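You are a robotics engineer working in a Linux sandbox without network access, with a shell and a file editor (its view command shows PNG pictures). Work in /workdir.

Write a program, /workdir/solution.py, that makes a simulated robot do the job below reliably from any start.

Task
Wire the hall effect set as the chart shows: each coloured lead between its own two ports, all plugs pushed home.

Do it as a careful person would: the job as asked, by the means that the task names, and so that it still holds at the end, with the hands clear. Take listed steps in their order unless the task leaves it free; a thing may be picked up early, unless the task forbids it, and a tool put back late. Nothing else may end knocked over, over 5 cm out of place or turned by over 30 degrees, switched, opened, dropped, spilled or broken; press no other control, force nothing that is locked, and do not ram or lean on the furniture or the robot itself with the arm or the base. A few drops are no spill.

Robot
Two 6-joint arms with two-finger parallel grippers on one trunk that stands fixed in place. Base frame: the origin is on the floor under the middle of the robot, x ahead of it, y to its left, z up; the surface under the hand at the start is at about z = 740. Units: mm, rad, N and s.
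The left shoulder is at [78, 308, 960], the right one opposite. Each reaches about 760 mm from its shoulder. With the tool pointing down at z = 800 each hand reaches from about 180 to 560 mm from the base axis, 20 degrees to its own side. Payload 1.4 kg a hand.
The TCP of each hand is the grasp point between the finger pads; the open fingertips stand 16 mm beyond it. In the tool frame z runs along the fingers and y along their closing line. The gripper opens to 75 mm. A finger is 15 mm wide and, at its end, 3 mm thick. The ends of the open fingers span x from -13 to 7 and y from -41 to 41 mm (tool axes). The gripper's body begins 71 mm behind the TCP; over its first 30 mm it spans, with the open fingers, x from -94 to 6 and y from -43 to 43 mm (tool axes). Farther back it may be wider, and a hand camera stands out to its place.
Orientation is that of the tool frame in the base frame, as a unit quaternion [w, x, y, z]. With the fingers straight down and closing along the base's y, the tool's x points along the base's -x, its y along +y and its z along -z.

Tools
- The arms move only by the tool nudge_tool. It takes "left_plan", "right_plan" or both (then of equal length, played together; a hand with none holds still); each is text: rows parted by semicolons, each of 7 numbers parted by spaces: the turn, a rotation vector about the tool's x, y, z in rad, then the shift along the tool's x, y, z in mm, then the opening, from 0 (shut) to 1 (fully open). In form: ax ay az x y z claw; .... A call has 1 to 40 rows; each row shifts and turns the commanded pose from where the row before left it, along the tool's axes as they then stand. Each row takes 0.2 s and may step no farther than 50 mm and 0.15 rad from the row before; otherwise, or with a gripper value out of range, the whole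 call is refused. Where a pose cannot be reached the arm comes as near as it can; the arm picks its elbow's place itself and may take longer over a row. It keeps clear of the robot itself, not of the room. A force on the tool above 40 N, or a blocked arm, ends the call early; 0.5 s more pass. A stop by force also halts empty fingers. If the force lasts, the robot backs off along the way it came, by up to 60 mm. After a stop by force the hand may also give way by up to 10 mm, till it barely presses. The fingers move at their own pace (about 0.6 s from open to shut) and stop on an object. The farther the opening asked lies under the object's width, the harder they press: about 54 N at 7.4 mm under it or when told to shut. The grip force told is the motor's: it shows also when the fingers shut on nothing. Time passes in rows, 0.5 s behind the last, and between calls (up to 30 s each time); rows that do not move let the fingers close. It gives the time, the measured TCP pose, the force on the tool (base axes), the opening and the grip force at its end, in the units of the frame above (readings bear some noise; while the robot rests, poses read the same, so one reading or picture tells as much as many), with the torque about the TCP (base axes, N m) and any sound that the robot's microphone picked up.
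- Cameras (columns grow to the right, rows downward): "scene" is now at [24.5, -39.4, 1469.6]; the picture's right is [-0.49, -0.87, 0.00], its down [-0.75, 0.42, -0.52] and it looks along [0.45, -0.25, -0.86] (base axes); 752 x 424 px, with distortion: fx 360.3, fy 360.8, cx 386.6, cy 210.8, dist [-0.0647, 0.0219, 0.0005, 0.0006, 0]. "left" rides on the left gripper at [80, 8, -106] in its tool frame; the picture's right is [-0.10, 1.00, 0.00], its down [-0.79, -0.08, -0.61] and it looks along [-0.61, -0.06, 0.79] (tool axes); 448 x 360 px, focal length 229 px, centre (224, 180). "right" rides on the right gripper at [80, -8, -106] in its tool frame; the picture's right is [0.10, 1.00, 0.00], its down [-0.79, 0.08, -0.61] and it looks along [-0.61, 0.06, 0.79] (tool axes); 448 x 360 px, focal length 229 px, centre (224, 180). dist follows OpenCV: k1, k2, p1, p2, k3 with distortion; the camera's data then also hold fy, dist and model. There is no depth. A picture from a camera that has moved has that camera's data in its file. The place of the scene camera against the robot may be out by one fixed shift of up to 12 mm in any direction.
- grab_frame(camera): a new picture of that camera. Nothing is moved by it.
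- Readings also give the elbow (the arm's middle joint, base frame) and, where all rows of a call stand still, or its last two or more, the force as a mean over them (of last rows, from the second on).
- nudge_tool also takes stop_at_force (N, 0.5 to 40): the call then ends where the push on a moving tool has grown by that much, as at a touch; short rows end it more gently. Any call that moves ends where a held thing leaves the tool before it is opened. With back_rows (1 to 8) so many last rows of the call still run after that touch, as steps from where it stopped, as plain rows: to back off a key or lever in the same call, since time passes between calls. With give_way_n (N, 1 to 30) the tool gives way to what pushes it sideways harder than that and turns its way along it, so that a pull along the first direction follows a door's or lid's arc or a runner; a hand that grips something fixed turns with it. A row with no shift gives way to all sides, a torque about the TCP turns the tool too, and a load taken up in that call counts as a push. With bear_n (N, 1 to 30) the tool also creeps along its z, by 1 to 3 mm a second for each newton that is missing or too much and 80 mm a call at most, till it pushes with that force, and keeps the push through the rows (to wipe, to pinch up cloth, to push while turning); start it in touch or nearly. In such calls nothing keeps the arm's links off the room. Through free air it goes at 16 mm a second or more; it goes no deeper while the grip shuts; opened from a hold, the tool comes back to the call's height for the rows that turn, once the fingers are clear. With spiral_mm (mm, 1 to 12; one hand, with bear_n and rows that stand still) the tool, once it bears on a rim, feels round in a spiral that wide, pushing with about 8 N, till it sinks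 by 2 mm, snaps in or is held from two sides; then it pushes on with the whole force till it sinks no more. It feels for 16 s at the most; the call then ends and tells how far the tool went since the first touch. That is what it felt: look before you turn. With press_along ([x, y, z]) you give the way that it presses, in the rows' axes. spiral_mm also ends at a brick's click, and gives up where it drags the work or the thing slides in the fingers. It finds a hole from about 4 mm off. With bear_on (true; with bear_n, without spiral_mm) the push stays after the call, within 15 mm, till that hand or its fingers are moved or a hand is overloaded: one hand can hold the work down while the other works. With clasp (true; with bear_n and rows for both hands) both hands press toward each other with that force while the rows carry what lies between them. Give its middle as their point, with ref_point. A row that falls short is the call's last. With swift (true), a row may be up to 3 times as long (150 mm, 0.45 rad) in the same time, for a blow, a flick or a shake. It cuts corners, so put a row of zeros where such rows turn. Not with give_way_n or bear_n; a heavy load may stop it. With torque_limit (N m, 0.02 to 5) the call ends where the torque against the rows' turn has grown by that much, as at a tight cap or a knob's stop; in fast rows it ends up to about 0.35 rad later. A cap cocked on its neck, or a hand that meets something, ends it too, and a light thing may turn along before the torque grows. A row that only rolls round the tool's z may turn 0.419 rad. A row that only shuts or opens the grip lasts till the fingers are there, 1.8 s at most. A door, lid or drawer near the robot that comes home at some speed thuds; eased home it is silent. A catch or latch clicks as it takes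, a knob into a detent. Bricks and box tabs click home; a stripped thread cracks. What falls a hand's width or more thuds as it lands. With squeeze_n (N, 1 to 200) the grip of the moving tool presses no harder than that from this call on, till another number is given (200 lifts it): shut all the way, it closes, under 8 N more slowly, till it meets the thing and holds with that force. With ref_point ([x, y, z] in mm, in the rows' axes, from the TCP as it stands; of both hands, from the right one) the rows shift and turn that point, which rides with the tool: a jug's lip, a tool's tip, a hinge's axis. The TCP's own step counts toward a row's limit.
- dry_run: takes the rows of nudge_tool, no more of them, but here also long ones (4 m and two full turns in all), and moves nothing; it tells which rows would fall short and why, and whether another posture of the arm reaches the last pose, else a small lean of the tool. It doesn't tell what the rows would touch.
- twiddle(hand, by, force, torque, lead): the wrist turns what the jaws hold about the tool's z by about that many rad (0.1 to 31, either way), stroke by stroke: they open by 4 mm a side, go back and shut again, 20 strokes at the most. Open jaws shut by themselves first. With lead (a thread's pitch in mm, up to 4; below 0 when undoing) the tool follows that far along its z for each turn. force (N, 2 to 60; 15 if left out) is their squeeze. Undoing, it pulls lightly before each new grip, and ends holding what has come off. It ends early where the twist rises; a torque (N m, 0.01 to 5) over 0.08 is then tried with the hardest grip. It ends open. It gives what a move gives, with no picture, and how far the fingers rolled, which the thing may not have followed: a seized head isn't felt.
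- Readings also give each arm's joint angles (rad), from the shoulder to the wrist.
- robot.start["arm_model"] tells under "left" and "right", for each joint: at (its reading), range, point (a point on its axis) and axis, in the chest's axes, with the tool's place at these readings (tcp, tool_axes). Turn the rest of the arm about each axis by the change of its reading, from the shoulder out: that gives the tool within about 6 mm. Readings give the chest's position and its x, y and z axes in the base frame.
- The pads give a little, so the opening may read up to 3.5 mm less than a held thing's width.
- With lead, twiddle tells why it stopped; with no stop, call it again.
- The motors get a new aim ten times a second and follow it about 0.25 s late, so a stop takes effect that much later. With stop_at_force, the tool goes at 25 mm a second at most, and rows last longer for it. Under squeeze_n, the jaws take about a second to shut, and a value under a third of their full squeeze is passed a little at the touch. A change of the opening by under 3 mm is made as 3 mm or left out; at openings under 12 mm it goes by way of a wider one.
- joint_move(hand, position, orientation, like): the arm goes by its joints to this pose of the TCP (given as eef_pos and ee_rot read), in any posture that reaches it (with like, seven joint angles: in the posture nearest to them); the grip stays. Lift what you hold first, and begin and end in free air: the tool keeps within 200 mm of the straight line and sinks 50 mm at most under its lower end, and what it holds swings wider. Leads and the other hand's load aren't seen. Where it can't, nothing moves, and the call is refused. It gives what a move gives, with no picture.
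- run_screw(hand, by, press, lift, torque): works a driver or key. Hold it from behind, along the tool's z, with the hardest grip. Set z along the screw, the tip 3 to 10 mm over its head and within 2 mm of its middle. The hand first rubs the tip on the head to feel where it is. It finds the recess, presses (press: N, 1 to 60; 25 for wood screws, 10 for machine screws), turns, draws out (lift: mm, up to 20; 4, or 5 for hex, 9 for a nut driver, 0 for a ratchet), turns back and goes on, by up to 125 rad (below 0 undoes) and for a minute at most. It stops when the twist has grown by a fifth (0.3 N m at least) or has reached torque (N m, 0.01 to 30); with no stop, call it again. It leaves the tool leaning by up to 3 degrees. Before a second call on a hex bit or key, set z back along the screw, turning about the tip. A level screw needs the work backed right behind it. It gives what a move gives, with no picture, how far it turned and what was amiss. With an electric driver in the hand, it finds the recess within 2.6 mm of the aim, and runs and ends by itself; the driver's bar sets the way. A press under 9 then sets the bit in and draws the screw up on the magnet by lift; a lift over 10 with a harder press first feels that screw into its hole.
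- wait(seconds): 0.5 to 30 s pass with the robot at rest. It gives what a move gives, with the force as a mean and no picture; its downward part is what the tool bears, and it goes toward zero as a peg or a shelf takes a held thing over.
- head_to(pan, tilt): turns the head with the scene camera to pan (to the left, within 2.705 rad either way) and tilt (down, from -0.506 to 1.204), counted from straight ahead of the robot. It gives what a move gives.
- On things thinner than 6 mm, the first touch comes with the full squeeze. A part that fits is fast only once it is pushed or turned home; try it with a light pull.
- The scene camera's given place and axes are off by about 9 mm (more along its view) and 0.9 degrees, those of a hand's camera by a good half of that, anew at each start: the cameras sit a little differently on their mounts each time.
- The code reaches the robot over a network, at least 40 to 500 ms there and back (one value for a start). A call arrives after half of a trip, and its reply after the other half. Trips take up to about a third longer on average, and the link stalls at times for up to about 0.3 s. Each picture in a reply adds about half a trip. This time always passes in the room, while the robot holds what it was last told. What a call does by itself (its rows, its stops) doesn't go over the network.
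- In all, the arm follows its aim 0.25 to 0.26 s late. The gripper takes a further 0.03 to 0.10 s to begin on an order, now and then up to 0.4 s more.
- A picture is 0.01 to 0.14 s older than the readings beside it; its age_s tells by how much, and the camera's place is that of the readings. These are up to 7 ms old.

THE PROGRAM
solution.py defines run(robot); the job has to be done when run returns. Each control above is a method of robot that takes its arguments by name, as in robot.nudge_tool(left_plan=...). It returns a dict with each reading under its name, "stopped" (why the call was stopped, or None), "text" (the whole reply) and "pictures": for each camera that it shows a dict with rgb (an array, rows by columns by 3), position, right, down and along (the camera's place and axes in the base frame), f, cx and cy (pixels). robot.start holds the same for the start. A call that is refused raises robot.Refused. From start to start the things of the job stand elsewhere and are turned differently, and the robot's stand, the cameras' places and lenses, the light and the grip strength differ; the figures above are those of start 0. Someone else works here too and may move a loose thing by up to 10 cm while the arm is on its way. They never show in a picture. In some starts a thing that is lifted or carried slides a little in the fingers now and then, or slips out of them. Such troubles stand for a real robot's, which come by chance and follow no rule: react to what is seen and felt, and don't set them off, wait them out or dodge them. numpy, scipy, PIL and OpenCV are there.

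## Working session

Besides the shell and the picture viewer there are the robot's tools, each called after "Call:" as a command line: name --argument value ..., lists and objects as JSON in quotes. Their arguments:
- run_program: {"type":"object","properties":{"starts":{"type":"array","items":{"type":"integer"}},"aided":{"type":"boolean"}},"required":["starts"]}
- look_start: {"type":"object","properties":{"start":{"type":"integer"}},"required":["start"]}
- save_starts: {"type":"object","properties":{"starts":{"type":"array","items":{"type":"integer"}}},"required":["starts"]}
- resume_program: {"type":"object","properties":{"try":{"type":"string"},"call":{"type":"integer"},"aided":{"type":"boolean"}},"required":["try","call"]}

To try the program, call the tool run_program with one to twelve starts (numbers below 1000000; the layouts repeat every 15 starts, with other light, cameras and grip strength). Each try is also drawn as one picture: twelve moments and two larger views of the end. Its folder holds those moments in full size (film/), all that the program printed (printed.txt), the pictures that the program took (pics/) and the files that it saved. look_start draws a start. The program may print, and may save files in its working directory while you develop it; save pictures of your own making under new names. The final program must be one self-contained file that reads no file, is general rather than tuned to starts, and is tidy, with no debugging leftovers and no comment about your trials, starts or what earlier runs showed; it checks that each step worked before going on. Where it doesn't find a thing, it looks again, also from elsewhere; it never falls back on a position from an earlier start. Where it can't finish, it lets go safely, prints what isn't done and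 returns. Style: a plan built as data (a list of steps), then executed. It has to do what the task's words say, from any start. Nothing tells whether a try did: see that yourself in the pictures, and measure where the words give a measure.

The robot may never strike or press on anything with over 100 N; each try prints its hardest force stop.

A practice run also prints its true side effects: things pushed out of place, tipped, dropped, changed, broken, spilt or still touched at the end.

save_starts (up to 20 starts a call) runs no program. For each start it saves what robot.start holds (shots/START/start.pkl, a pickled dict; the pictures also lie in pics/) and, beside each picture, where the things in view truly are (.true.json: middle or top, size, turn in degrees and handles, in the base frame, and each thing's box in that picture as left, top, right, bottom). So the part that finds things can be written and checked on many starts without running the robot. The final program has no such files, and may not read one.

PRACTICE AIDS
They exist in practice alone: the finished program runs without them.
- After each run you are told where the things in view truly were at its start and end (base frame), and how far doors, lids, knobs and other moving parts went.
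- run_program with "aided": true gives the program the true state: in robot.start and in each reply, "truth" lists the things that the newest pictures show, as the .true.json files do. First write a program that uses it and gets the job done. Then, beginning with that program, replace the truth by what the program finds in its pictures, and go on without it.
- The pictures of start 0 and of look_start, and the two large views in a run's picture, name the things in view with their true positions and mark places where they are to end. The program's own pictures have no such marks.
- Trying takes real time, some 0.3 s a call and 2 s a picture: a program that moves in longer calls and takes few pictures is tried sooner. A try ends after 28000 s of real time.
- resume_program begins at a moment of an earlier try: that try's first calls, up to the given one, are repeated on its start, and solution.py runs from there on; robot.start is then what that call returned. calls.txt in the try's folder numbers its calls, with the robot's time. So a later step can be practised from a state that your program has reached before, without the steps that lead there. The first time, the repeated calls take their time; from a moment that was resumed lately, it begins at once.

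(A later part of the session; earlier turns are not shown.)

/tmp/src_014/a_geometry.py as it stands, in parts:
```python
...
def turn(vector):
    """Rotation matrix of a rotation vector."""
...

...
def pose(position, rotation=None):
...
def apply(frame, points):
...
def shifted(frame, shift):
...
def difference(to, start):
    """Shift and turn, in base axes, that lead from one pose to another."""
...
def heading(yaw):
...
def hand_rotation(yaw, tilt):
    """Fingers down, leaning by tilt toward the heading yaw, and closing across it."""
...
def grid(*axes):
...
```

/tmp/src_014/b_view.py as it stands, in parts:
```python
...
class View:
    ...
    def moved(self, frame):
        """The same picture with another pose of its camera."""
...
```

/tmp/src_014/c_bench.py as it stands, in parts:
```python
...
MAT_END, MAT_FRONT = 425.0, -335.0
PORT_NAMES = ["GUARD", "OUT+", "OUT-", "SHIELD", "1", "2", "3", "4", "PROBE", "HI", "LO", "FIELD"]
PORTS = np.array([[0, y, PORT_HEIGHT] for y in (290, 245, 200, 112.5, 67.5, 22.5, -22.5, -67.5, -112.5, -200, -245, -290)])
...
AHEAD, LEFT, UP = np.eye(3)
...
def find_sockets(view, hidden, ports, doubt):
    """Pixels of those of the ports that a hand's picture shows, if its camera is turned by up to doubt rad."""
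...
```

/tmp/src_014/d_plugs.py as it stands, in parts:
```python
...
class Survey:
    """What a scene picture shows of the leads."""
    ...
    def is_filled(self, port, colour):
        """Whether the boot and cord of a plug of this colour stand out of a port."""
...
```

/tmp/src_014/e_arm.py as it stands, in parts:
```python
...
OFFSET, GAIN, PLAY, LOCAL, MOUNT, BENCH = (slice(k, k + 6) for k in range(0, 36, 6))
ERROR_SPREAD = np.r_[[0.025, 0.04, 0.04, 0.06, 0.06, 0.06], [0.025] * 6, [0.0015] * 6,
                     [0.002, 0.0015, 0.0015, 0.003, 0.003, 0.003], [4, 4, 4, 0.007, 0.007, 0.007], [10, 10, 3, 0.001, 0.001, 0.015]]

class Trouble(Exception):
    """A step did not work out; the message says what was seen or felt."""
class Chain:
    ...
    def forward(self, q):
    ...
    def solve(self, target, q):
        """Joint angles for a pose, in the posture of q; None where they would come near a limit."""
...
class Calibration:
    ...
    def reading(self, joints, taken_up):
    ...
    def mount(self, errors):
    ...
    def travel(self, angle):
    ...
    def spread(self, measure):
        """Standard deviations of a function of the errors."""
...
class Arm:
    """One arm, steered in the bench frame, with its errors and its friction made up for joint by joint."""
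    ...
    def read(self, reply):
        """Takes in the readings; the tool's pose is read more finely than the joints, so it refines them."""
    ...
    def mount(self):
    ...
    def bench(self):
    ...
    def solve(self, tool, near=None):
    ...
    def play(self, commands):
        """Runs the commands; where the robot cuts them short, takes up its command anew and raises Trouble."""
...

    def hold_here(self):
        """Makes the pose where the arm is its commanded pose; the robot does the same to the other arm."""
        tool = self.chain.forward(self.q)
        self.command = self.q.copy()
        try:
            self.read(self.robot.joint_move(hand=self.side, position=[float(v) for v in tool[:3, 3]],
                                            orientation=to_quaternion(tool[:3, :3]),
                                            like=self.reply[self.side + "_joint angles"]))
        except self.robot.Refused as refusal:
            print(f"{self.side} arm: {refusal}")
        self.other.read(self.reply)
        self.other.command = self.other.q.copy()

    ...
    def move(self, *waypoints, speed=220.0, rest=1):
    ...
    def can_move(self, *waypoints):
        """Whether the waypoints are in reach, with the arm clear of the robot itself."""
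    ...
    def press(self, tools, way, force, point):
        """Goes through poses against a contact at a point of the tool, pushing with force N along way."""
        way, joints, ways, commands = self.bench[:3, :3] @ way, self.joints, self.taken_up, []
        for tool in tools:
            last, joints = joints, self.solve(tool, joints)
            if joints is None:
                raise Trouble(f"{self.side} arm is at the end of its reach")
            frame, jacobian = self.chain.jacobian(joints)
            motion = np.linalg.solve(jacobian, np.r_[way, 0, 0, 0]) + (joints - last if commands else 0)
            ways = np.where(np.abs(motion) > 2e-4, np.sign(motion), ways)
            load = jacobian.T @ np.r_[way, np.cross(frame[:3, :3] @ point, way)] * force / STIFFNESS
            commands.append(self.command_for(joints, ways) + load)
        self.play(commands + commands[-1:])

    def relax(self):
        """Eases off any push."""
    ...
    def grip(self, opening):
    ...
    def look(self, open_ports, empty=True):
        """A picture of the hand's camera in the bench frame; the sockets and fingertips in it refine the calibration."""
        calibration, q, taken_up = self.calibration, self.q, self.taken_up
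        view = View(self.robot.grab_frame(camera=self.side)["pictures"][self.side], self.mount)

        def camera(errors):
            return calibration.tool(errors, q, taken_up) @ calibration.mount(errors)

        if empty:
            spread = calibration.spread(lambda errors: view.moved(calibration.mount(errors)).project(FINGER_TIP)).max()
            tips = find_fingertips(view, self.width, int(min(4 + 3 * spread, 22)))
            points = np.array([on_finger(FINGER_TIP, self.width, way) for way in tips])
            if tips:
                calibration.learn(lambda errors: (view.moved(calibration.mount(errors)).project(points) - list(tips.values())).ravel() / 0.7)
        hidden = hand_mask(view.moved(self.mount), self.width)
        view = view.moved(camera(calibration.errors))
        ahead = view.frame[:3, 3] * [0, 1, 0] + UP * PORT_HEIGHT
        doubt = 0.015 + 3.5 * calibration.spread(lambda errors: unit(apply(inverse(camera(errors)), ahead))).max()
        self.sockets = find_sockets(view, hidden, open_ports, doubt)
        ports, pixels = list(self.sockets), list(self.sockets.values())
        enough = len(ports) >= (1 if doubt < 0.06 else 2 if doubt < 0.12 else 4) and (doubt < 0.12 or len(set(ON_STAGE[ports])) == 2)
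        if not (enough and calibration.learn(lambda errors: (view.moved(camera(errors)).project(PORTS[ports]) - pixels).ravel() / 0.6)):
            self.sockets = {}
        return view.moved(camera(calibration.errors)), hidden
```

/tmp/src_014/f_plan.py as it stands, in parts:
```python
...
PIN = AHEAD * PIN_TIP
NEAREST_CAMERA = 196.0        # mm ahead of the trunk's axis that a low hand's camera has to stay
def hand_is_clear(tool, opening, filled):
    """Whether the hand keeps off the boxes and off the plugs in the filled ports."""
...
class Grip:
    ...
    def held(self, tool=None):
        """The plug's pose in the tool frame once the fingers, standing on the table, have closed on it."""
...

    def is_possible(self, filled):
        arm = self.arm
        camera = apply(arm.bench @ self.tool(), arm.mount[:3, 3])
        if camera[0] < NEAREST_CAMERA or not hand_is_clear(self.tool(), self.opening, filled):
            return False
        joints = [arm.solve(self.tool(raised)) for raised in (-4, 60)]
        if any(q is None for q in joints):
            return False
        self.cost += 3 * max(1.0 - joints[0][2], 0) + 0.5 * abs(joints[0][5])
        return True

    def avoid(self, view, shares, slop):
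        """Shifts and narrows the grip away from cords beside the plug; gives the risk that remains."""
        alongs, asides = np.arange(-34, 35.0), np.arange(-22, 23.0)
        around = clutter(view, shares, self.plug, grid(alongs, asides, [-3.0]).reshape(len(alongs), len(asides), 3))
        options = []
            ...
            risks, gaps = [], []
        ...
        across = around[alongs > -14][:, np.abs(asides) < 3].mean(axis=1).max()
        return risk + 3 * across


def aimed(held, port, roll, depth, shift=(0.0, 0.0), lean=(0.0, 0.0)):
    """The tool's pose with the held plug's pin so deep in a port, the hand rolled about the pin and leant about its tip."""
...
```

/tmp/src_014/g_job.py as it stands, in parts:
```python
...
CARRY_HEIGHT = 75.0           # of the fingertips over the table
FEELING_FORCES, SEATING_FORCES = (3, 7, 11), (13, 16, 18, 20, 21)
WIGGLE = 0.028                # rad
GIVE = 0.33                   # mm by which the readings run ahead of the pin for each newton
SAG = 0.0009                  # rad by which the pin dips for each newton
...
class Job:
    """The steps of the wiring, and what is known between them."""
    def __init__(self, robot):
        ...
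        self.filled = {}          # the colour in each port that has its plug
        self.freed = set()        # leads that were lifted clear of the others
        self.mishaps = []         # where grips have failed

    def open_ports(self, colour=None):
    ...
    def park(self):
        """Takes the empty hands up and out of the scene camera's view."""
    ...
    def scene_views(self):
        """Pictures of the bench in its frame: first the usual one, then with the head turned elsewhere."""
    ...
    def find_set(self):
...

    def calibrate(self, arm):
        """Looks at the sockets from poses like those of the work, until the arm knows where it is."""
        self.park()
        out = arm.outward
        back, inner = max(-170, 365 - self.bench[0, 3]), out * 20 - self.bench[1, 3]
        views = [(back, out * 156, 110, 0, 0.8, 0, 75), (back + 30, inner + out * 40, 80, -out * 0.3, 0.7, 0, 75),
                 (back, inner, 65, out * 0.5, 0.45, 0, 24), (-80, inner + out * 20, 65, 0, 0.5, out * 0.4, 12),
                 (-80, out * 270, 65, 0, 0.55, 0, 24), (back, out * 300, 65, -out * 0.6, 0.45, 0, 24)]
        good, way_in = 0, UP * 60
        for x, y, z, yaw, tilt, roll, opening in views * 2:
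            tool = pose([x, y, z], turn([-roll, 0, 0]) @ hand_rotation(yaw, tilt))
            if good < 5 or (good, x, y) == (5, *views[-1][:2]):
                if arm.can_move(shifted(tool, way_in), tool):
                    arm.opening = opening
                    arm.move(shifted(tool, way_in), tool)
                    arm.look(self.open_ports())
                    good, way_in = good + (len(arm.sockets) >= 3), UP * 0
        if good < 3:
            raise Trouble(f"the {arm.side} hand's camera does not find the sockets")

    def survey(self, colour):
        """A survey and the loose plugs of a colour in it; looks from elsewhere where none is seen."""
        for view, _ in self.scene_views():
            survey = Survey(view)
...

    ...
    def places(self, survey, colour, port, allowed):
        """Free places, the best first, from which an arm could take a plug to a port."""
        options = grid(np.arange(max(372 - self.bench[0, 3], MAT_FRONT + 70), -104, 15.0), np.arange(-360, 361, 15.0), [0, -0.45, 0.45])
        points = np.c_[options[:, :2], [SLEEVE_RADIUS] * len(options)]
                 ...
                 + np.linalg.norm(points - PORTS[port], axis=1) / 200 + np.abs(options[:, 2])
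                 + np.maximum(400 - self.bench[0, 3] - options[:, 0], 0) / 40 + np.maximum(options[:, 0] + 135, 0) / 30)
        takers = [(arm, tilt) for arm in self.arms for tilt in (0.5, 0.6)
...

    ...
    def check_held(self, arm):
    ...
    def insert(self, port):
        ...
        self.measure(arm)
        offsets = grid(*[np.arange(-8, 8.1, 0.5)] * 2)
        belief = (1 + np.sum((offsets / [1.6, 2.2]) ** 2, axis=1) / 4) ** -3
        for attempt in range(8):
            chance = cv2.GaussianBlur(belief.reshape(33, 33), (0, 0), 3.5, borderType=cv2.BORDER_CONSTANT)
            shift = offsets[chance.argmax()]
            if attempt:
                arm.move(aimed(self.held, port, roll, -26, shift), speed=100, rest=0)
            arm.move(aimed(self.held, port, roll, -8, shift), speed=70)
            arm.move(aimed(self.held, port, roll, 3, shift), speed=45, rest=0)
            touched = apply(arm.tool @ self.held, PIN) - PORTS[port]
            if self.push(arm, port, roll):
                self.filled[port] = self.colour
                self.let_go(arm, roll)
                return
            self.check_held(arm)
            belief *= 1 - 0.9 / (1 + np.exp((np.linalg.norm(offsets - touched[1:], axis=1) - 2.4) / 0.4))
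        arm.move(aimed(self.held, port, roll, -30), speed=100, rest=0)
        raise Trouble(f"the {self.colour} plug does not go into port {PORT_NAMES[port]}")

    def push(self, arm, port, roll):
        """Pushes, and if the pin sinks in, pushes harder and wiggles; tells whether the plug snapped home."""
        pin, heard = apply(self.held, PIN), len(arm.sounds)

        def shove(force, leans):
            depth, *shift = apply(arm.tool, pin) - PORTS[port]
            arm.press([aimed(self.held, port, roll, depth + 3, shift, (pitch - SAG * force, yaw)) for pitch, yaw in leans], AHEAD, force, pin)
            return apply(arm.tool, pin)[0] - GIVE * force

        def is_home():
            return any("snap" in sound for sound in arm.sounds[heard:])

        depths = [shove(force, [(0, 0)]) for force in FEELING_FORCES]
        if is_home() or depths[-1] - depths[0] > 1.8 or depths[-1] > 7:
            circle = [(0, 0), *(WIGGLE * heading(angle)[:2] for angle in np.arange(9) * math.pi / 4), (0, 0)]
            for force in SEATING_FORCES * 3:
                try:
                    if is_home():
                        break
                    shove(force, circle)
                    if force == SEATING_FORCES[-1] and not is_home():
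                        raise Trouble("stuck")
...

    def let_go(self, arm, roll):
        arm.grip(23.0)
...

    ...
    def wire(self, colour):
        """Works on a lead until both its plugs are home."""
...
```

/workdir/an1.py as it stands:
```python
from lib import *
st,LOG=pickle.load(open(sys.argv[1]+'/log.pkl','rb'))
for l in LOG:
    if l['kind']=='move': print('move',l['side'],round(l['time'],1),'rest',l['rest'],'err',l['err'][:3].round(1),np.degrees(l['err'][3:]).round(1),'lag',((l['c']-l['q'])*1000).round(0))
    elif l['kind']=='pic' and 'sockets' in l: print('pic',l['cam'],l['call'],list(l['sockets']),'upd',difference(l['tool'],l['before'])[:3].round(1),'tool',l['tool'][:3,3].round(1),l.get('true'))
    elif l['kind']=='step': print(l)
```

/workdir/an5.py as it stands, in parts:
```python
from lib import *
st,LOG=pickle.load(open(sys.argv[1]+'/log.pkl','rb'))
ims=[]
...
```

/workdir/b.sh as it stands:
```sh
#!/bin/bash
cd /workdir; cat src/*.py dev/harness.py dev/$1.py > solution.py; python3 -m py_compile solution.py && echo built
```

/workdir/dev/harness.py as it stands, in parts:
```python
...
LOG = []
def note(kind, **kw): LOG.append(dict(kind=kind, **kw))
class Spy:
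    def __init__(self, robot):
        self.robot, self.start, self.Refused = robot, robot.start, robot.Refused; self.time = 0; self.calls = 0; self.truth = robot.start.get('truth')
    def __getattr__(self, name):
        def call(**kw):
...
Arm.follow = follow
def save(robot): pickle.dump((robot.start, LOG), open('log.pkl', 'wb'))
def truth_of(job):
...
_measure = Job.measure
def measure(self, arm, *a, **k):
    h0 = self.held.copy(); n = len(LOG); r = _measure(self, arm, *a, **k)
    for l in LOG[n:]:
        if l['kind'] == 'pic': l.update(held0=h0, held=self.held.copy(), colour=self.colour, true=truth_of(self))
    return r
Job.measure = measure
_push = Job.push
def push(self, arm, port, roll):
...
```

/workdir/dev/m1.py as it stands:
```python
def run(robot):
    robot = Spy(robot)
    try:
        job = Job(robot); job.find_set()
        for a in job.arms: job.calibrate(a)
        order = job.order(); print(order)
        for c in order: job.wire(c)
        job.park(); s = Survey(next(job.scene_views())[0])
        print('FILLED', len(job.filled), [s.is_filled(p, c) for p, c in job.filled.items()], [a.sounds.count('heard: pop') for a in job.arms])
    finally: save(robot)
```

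```bash
cd /workdir && python3 - <<'E'
s=open('src/e_arm.py').read()
s=s.replace("[10, 10, 3, 0.001, 0.001, 0.015]]","[22, 18, 3, 0.001, 0.001, 0.018]]")
s=s.replace('''        self.sockets = find_sockets(view, hidden, open_ports, doubt)
''','''        steps = int(calibration.spread(lambda errors: camera(errors)[:1, 3])[0] / 7)
        self.sockets = max((find_sockets(view.moved(shifted(view.frame, AHEAD * 17 * step)), hidden, open_ports, doubt)
                            for step in sorted(range(-steps, steps + 1), key=abs)), key=len)
''')
s=s.replace("        self.play(commands + commands[-1:])\n\n    def relax","        self.play(commands * 2 if len(commands) == 1 else commands)\n\n    def relax")
open('src/e_arm.py','w').write(s)
E
cat > tc.py <<'E'
# replay the calibration looks of a log with the present code
from lib import *
import time
from logs import load
st,LOG=load(sys.argv[1])
class R:
    start=st
    def grab_frame(self,camera): return {'pictures':{camera:self.pic}}
r=R(); arms={s:Arm(r,s) for s in ('left','right')}; n=0
for l in LOG:
    if l['kind']=='pic' and 'q' in l:
        a=arms[l['cam']]; a.calibration.bench=l['bench0']; a.calibration.travel(np.linalg.norm(a.q-l['q'])); a.q,a.command,a.width=l['q'],l['c'],l['width']; r.pic=l['pic']
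        t0=a.tool; t=time.time(); a.look(*l['args'][0],**l['args'][1])
        print(l['cam'],l['call'],list(a.sockets),'upd',difference(a.tool,t0)[:3].round(1),'bench',a.bench[:3,3].round(0),'%.1fs'%(time.time()-t)); n+=1
        if n>=int(sys.argv[2]): break
E
cat > logs.py <<'E'
import pickle
def load(run):
    with open(run+'/log.pkl','rb') as f:
        first=pickle.load(f)
        if isinstance(first,tuple): return first
        LOG=[]
        while True:
            try: LOG.append(pickle.load(f))
            except Exception: return first,LOG
E
sed -i "s/st,LOG=pickle.load(open(sys.argv\[1\]+'\/log.pkl','rb'))/st,LOG=load(sys.argv[1])/" an1.py an2.py an4.py an5.py; echo "from logs import load" >> lib.py
python3 tc.py runs/014_start2 12; python3 tc.py runs/014_start1 12
```

```text
left 7 [0, 1, 2, 3, 4, 5, 6, 7] upd [ 44.1   3.9 -10.5] bench [554.  -7. 741.] 0.6s
left 10 [2, 4, 5, 8, 9, 10] upd [1.9 0.  3.9] bench [549.  -5. 740.] 0.1s
left 13 [0, 1, 3, 6, 7] upd [-6.2  2.1  5.5] bench [550.  -2. 740.] 0.1s
left 16 [3, 6, 7, 8] upd [-0.5 -0.   0.1] bench [550.  -2. 740.] 0.1s
left 19 [2, 3] upd [-0.7 -0.3  0.7] bench [550.  -2. 740.] 0.1s
left 22 [2, 7, 8, 9, 10, 11] upd [0.2 0.4 1.1] bench [550.  -2. 739.] 0.1s
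left 25 [0, 1, 2, 3, 4, 5, 6, 7] upd [ 0.   0.2 -0. ] bench [550.  -2. 740.] 0.1s
left 28 [2, 4, 5, 8, 9, 10] upd [-0.  0. -0.] bench [549.  -2. 740.] 0.1s
left 31 [0, 1, 3, 6, 7] upd [-0.2 -0.4 -0.2] bench [549.  -2. 740.] 0.1s
left 34 [3, 6, 7, 8] upd [-0.2 -0.1  0.2] bench [550.  -2. 740.] 0.1s
left 37 [2, 3] upd [-0.3 -0.2 -0.2] bench [550.  -3. 740.] 0.1s
left 40 [2, 7, 8, 9, 10, 11] upd [0.1 0.5 0. ] bench [551.  -3. 740.] 0.1s
left 7 [0, 1, 2, 3, 4, 5, 6, 7, 8] upd [24.1 11.  11.2] bench [517. -58. 740.] 0.6s
left 10 [1, 2, 3, 4, 5, 8, 9, 10, 11] upd [-0.8  0.8 -2.6] bench [520. -60. 740.] 0.1s
left 13 [0, 5, 6, 7] upd [-0.1  0.4  4.3] bench [519. -60. 739.] 0.1s
left 16 [1, 2, 5, 6, 7, 8] upd [-0.8  0.9 -1.7] bench [519. -60. 739.] 0.1s
left 19 [2, 3, 4] upd [-0.9 -1.3 -0.2] bench [519. -59. 740.] 0.1s
left 22 [0, 2, 8, 9, 10, 11] upd [1.3 0.8 0.3] bench [520. -60. 740.] 0.1s
right 26 [3, 4, 5, 6, 8, 9, 10, 11] upd [ 21.6   9.3 -13. ] bench [502. -53. 741.] 0.8s
right 29 [0, 1, 2, 4, 5, 6, 8] upd [ 4.4 -2.9  2.6] bench [494. -56. 740.] 0.1s
right 32 [3, 4, 9, 10, 11] upd [-0.5  4.   3.3] bench [495. -59. 740.] 0.1s
right 35 [0, 1, 2, 3, 4, 7, 8] upd [ 0.8 -0.7  1.3] bench [495. -58. 740.] 0.1s
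right 38 [7, 8, 9] upd [1.7 1.2 1. ] bench [495. -58. 739.] 0.1s
right 41 [0, 1, 2, 3, 11] upd [-0.3  0.4  0.3] bench [494. -58. 739.] 0.1s
```

```bash
cd /workdir && python3 - <<'E'
s=open('src/f_plan.py').read()
old=s[s.index("    def is_possible"):s.index("    def avoid")]
new='''    def is_possible(self, filled):
        arm = self.arm
        if not hand_is_clear(self.tool(), self.opening, filled):
            return False
        joints = [arm.solve(self.tool(raised)) for raised in (-4, 60)]
        if any(q is None for q in joints):
            return False
        self.cost += 3 * max(1.0 - joints[0][2], 0) + 0.5 * abs(joints[0][5])
        return apply(arm.chain.forward(arm.calibration.reading(joints[0], 0)), arm.mount[:3, 3])[0] > NEAREST_CAMERA

'''
s=s.replace(old,new)
open('src/f_plan.py','w').write(s)

s=open('src/g_job.py').read()
s=s.replace('''FEELING_FORCES, SEATING_FORCES = (3, 7, 11), (13, 16, 18, 20, 21)
WIGGLE = 0.028                # rad
''','''SEATING_FORCES = (14, 17, 20, 22, 24, 26)
WIGGLE, WIDE_WIGGLE = (0.028, 0.028), (0.1, 0.03)      # rad, up and down and to the sides
PIN_DROOP = 1.0               # mm
''')
old=s[s.index("    def calibrate("):s.index("    def survey(")]
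new='''    def calibrate(self, arm):
        """Looks at the sockets from poses like those of the work, until the arm knows where it is."""
        self.park()
        arm.calibration.errors[BENCH] = arm.other.calibration.errors[BENCH]
        out, good, way_in = arm.outward, 0, UP * 60
        for number in range(12):
            back, inner = max(-170, 365 - arm.bench[0, 3]), out * 20 - arm.bench[1, 3]
            x, y, z, yaw, tilt, roll, opening = [
                (back, out * 156, 110, 0, 0.8, 0, 75), (back + 30, inner + out * 40, 80, -out * 0.3, 0.7, 0, 75),
                (back, inner, 65, out * 0.5, 0.45, 0, 24), (-80, inner + out * 20, 65, 0, 0.5, out * 0.4, 12),
                (-80, out * 270, 65, 0, 0.55, 0, 24), (back, out * 300, 65, -out * 0.6, 0.45, 0, 24)][number % 6]
            tool = pose([x, y, z], turn([-roll, 0, 0]) @ hand_rotation(yaw, tilt))
            if number >= 6 and good >= 4:
                return
            if (good or z > 70) and arm.can_move(shifted(tool, way_in), tool):
                arm.opening = opening
                arm.move(shifted(tool, way_in), tool)
                arm.look(self.open_ports())
                good, way_in = good + (len(arm.sockets) >= 3), UP * 0
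        if good < 3:
            raise Trouble(f"the {arm.side} hand's camera does not find the sockets")

'''
s=s.replace(old,new)
s=s.replace('''        options = grid(np.arange(max(372 - self.bench[0, 3], MAT_FRONT + 70)''','''        distance = np.mean([arm.bench[0, 3] for arm in self.arms])
        options = grid(np.arange(max(365 - distance, MAT_FRONT + 70)''')
s=s.replace("np.maximum(400 - self.bench[0, 3] - options[:, 0], 0)","np.maximum(395 - distance - options[:, 0], 0)")
old=s[s.index("        offsets = grid(*[np.arange(-8"):s.index("    def let_go")]
new='''        offsets = grid(*[np.arange(-8, 8.1, 0.5)] * 2)
        belief = (1 + np.sum(((offsets - [0, PIN_DROOP]) / [1.3, 2.0]) ** 2, axis=1) / 4) ** -3
        for attempt in range(7):
            chance = cv2.GaussianBlur(belief.reshape(33, 33), (0, 0), 3.0, borderType=cv2.BORDER_CONSTANT)
            shift = offsets[chance.argmax()]
            if attempt:
                arm.move(aimed(self.held, port, roll, -26, shift), speed=100, rest=0)
            arm.move(aimed(self.held, port, roll, -8, shift), speed=70)
            arm.move(aimed(self.held, port, roll, 3, shift), speed=45, rest=0)
            touched = apply(arm.tool @ self.held, PIN) - PORTS[port]
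            if self.sinks_in(port, roll):
                self.filled[port] = self.colour
                self.push_home(port, roll)
                return
            self.check_held(arm)
            belief *= 1 - 0.9 / (1 + np.exp((np.linalg.norm(offsets - touched[1:], axis=1) - 2.0) / 0.4))
        arm.move(aimed(self.held, port, roll, -30), speed=100, rest=0)
        raise Trouble(f"the {self.colour} plug does not go into port {PORT_NAMES[port]}")

    def shove(self, port, roll, force, wiggle=None):
        """Pushes the held plug toward a port, perhaps wiggling it; gives how deep its pin then is."""
        arm, pin = self.arm, apply(self.held, PIN)
        leans = [(0, 0), *(wiggle * heading(angle)[:2] for angle in np.arange(9) * math.pi / 4), (0, 0)] if wiggle else [(0, 0)]
        depth, *shift = apply(arm.tool, pin) - PORTS[port]
        try:
            arm.press([aimed(self.held, port, roll, depth + 3, shift, (pitch - SAG * force, yaw)) for pitch, yaw in leans], AHEAD, force, pin)
        except Trouble:
            force = 3
        return apply(arm.tool, pin)[0] - GIVE * force

    def sinks_in(self, port, roll):
        """Whether the pin gives way to a push, as it does in the hole and not on the box's front."""
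        self.arm.sounds.clear()
        first = self.shove(port, roll, 3)
        depth = self.shove(port, roll, 11)
        if 0.4 < depth - first < 2.5 and depth < 8:
            depth = self.shove(port, roll, 13, WIDE_WIGGLE)
        if depth - first > 2.5 or depth > 8 or self.arm.has_heard("snap"):
            return True
        self.arm.relax()
        return False

    def push_home(self, port, roll):
        """Pushes harder and harder until the plug snaps in, with a new grip between tries; then lets go."""
        arm = self.arm
        for force in SEATING_FORCES * 3:
            if arm.has_heard("snap"):
                break
            self.shove(port, roll, force, WIGGLE)
            if force == SEATING_FORCES[-1] and not arm.has_heard("snap"):
                arm.relax()
                arm.grip(16.0)
                arm.move(shifted(arm.tool, -AHEAD * 12), shifted(arm.tool, -AHEAD * 2), speed=50)
                arm.grip(0)
        (self.unseated.discard if arm.has_heard("snap") else self.unseated.add)(port)
        arm.relax()
        self.let_go(arm, roll)

'''
s=s.replace(old,new)
s=s.replace("        self.freed = set() ","        self.unseated = set()     # ports whose plug has not snapped in\n        self.freed = set() ")
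open('src/g_job.py','w').write(s)
s=open('src/e_arm.py').read()
s=s.replace('''    def hold_here(self):''','''    def has_heard(self, word):
        return any(word in sound for sound in self.sounds)

    def hold_here(self):''')
open('src/e_arm.py','w').write(s)

s=open('dev/harness.py').read()
s=s.replace("def note(kind, **kw): LOG.append(dict(kind=kind, **kw))","""LOGFILE = open('log.pkl', 'wb')
def flush(keep=0):
    while len(LOG) > keep: pickle.dump(LOG.pop(0), LOGFILE)
    LOGFILE.flush()
def note(kind, **kw): flush(6); LOG.append(dict(kind=kind, **kw))""")
s=s.replace("self.truth = robot.start.get('truth')\n","self.truth = robot.start.get('truth'); pickle.dump(robot.start, LOGFILE)\n")
s=s.replace("def save(robot): pickle.dump((robot.start, LOG), open('log.pkl', 'wb'))","def save(robot): flush()")
s=s.replace("""            return r
        return call""","""            for line in r.get('text', '').splitlines():
                if line.startswith('heard') and 'snap' not in line: print('   ', self.calls, line)
            if r.get('stopped') and 'blocked' not in r['stopped']: print('   ', self.calls, r['stopped'][:100])
            return r
        return call""")
s=s.replace("""n = len(LOG); r = _measure(self, arm, *a, **k)
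    for l in LOG[n:]:
        if l['kind'] == 'pic': l.update(""","""r = _measure(self, arm, *a, **k)
    for l in LOG[-1:]:
        if l['kind'] == 'pic': l.update(""")
s=s[:s.index("_push = Job.push")]+'''SEQ = []
_shove = Job.shove
def shove(self, port, roll, force, wiggle=None):
    d = _shove(self, port, roll, force, wiggle)
    SEQ.append(f"{force}{'W' if wiggle == WIDE_WIGGLE else ''}:{d:.1f}" + '!' * self.arm.has_heard('snap') + 'b' * (np.abs(self.arm.command - self.arm.q).max() < 0.02))
    return d
Job.shove = shove
_sinks = Job.sinks_in
def sinks_in(self, port, roll):
    t0, tr0 = apply(self.arm.tool @ self.held, PIN) - PORTS[port], truth_of(self); SEQ.clear()
    r = _sinks(self, port, roll)
    note('push', port=port, side=self.arm.side, roll=roll, touch=t0, true0=tr0, seq=list(SEQ), ok=r, true1=truth_of(self), colour=self.colour, held=self.held.copy(), call=self.robot.calls)
    print('    try', PORT_NAMES[port], 'roll', roll, 'touch', t0.round(1), tr0 or '', *SEQ, 'IN' if r else 'miss'); SEQ.clear()
    return r
Job.sinks_in = sinks_in
_home = Job.push_home
def push_home(self, port, roll):
    _home(self, port, roll); print('    home', *SEQ, 'UNSEATED' * (port in self.unseated)); note('home', seq=list(SEQ), port=port, colour=self.colour); SEQ.clear()
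Job.push_home = push_home
'''
open('dev/harness.py','w').write(s)
open('dev/m1.py','w').write('''def run(robot):
    robot = Spy(robot)
    try:
        job = Job(robot); job.find_set()
        for a in job.arms: job.calibrate(a)
        order = job.order(); print(order)
        for c in order + order: job.wire(c)
        job.park(); s = Survey(next(job.scene_views())[0])
        for _ in range(30): print(' ' * 90)
        print('FILLED', len(job.filled), 'seen', sum(s.is_filled(p, c) for p, c in job.filled.items()), 'unseated', job.unseated)
    finally: save(robot)
''')
E
./b.sh m1; sed -n '/def recover/,/def order/p' src/g_job.py
```

```text
built
    def recover(self):
        """Sets down what a hand still holds, and opens the hands."""
        arm = self.arm
        if arm and arm.opening == 0 and arm.width > HELD_WIDTHS[0] - 4:
            tilt = math.acos(np.clip(-self.held[2, 2], -1, 1))
            grip = Grip(arm, Plug(self.colour, arm.tool[:3, 3], 0.0), tilt, backward=self.held[0, 0] > 0)
            try:
                self.set_down(self.plan_shift(grip, self.open_ports(self.colour), self.seen)[1][1])
            except (Trouble, TypeError):
                pass
        if arm and arm.opening == 0:
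            arm.grip(22.0)

    # the steps of the plan

    def wire(self, colour):
        """Works on a lead until both its plugs are home."""
        for _ in range(8):
            if not self.open_ports(colour):
                return
            try:
                for action, argument in self.next_actions(colour):
                    action(argument)
            except Trouble as trouble:
                print(f"{colour} lead: {trouble}")
                self.recover()

    def order(self):
```

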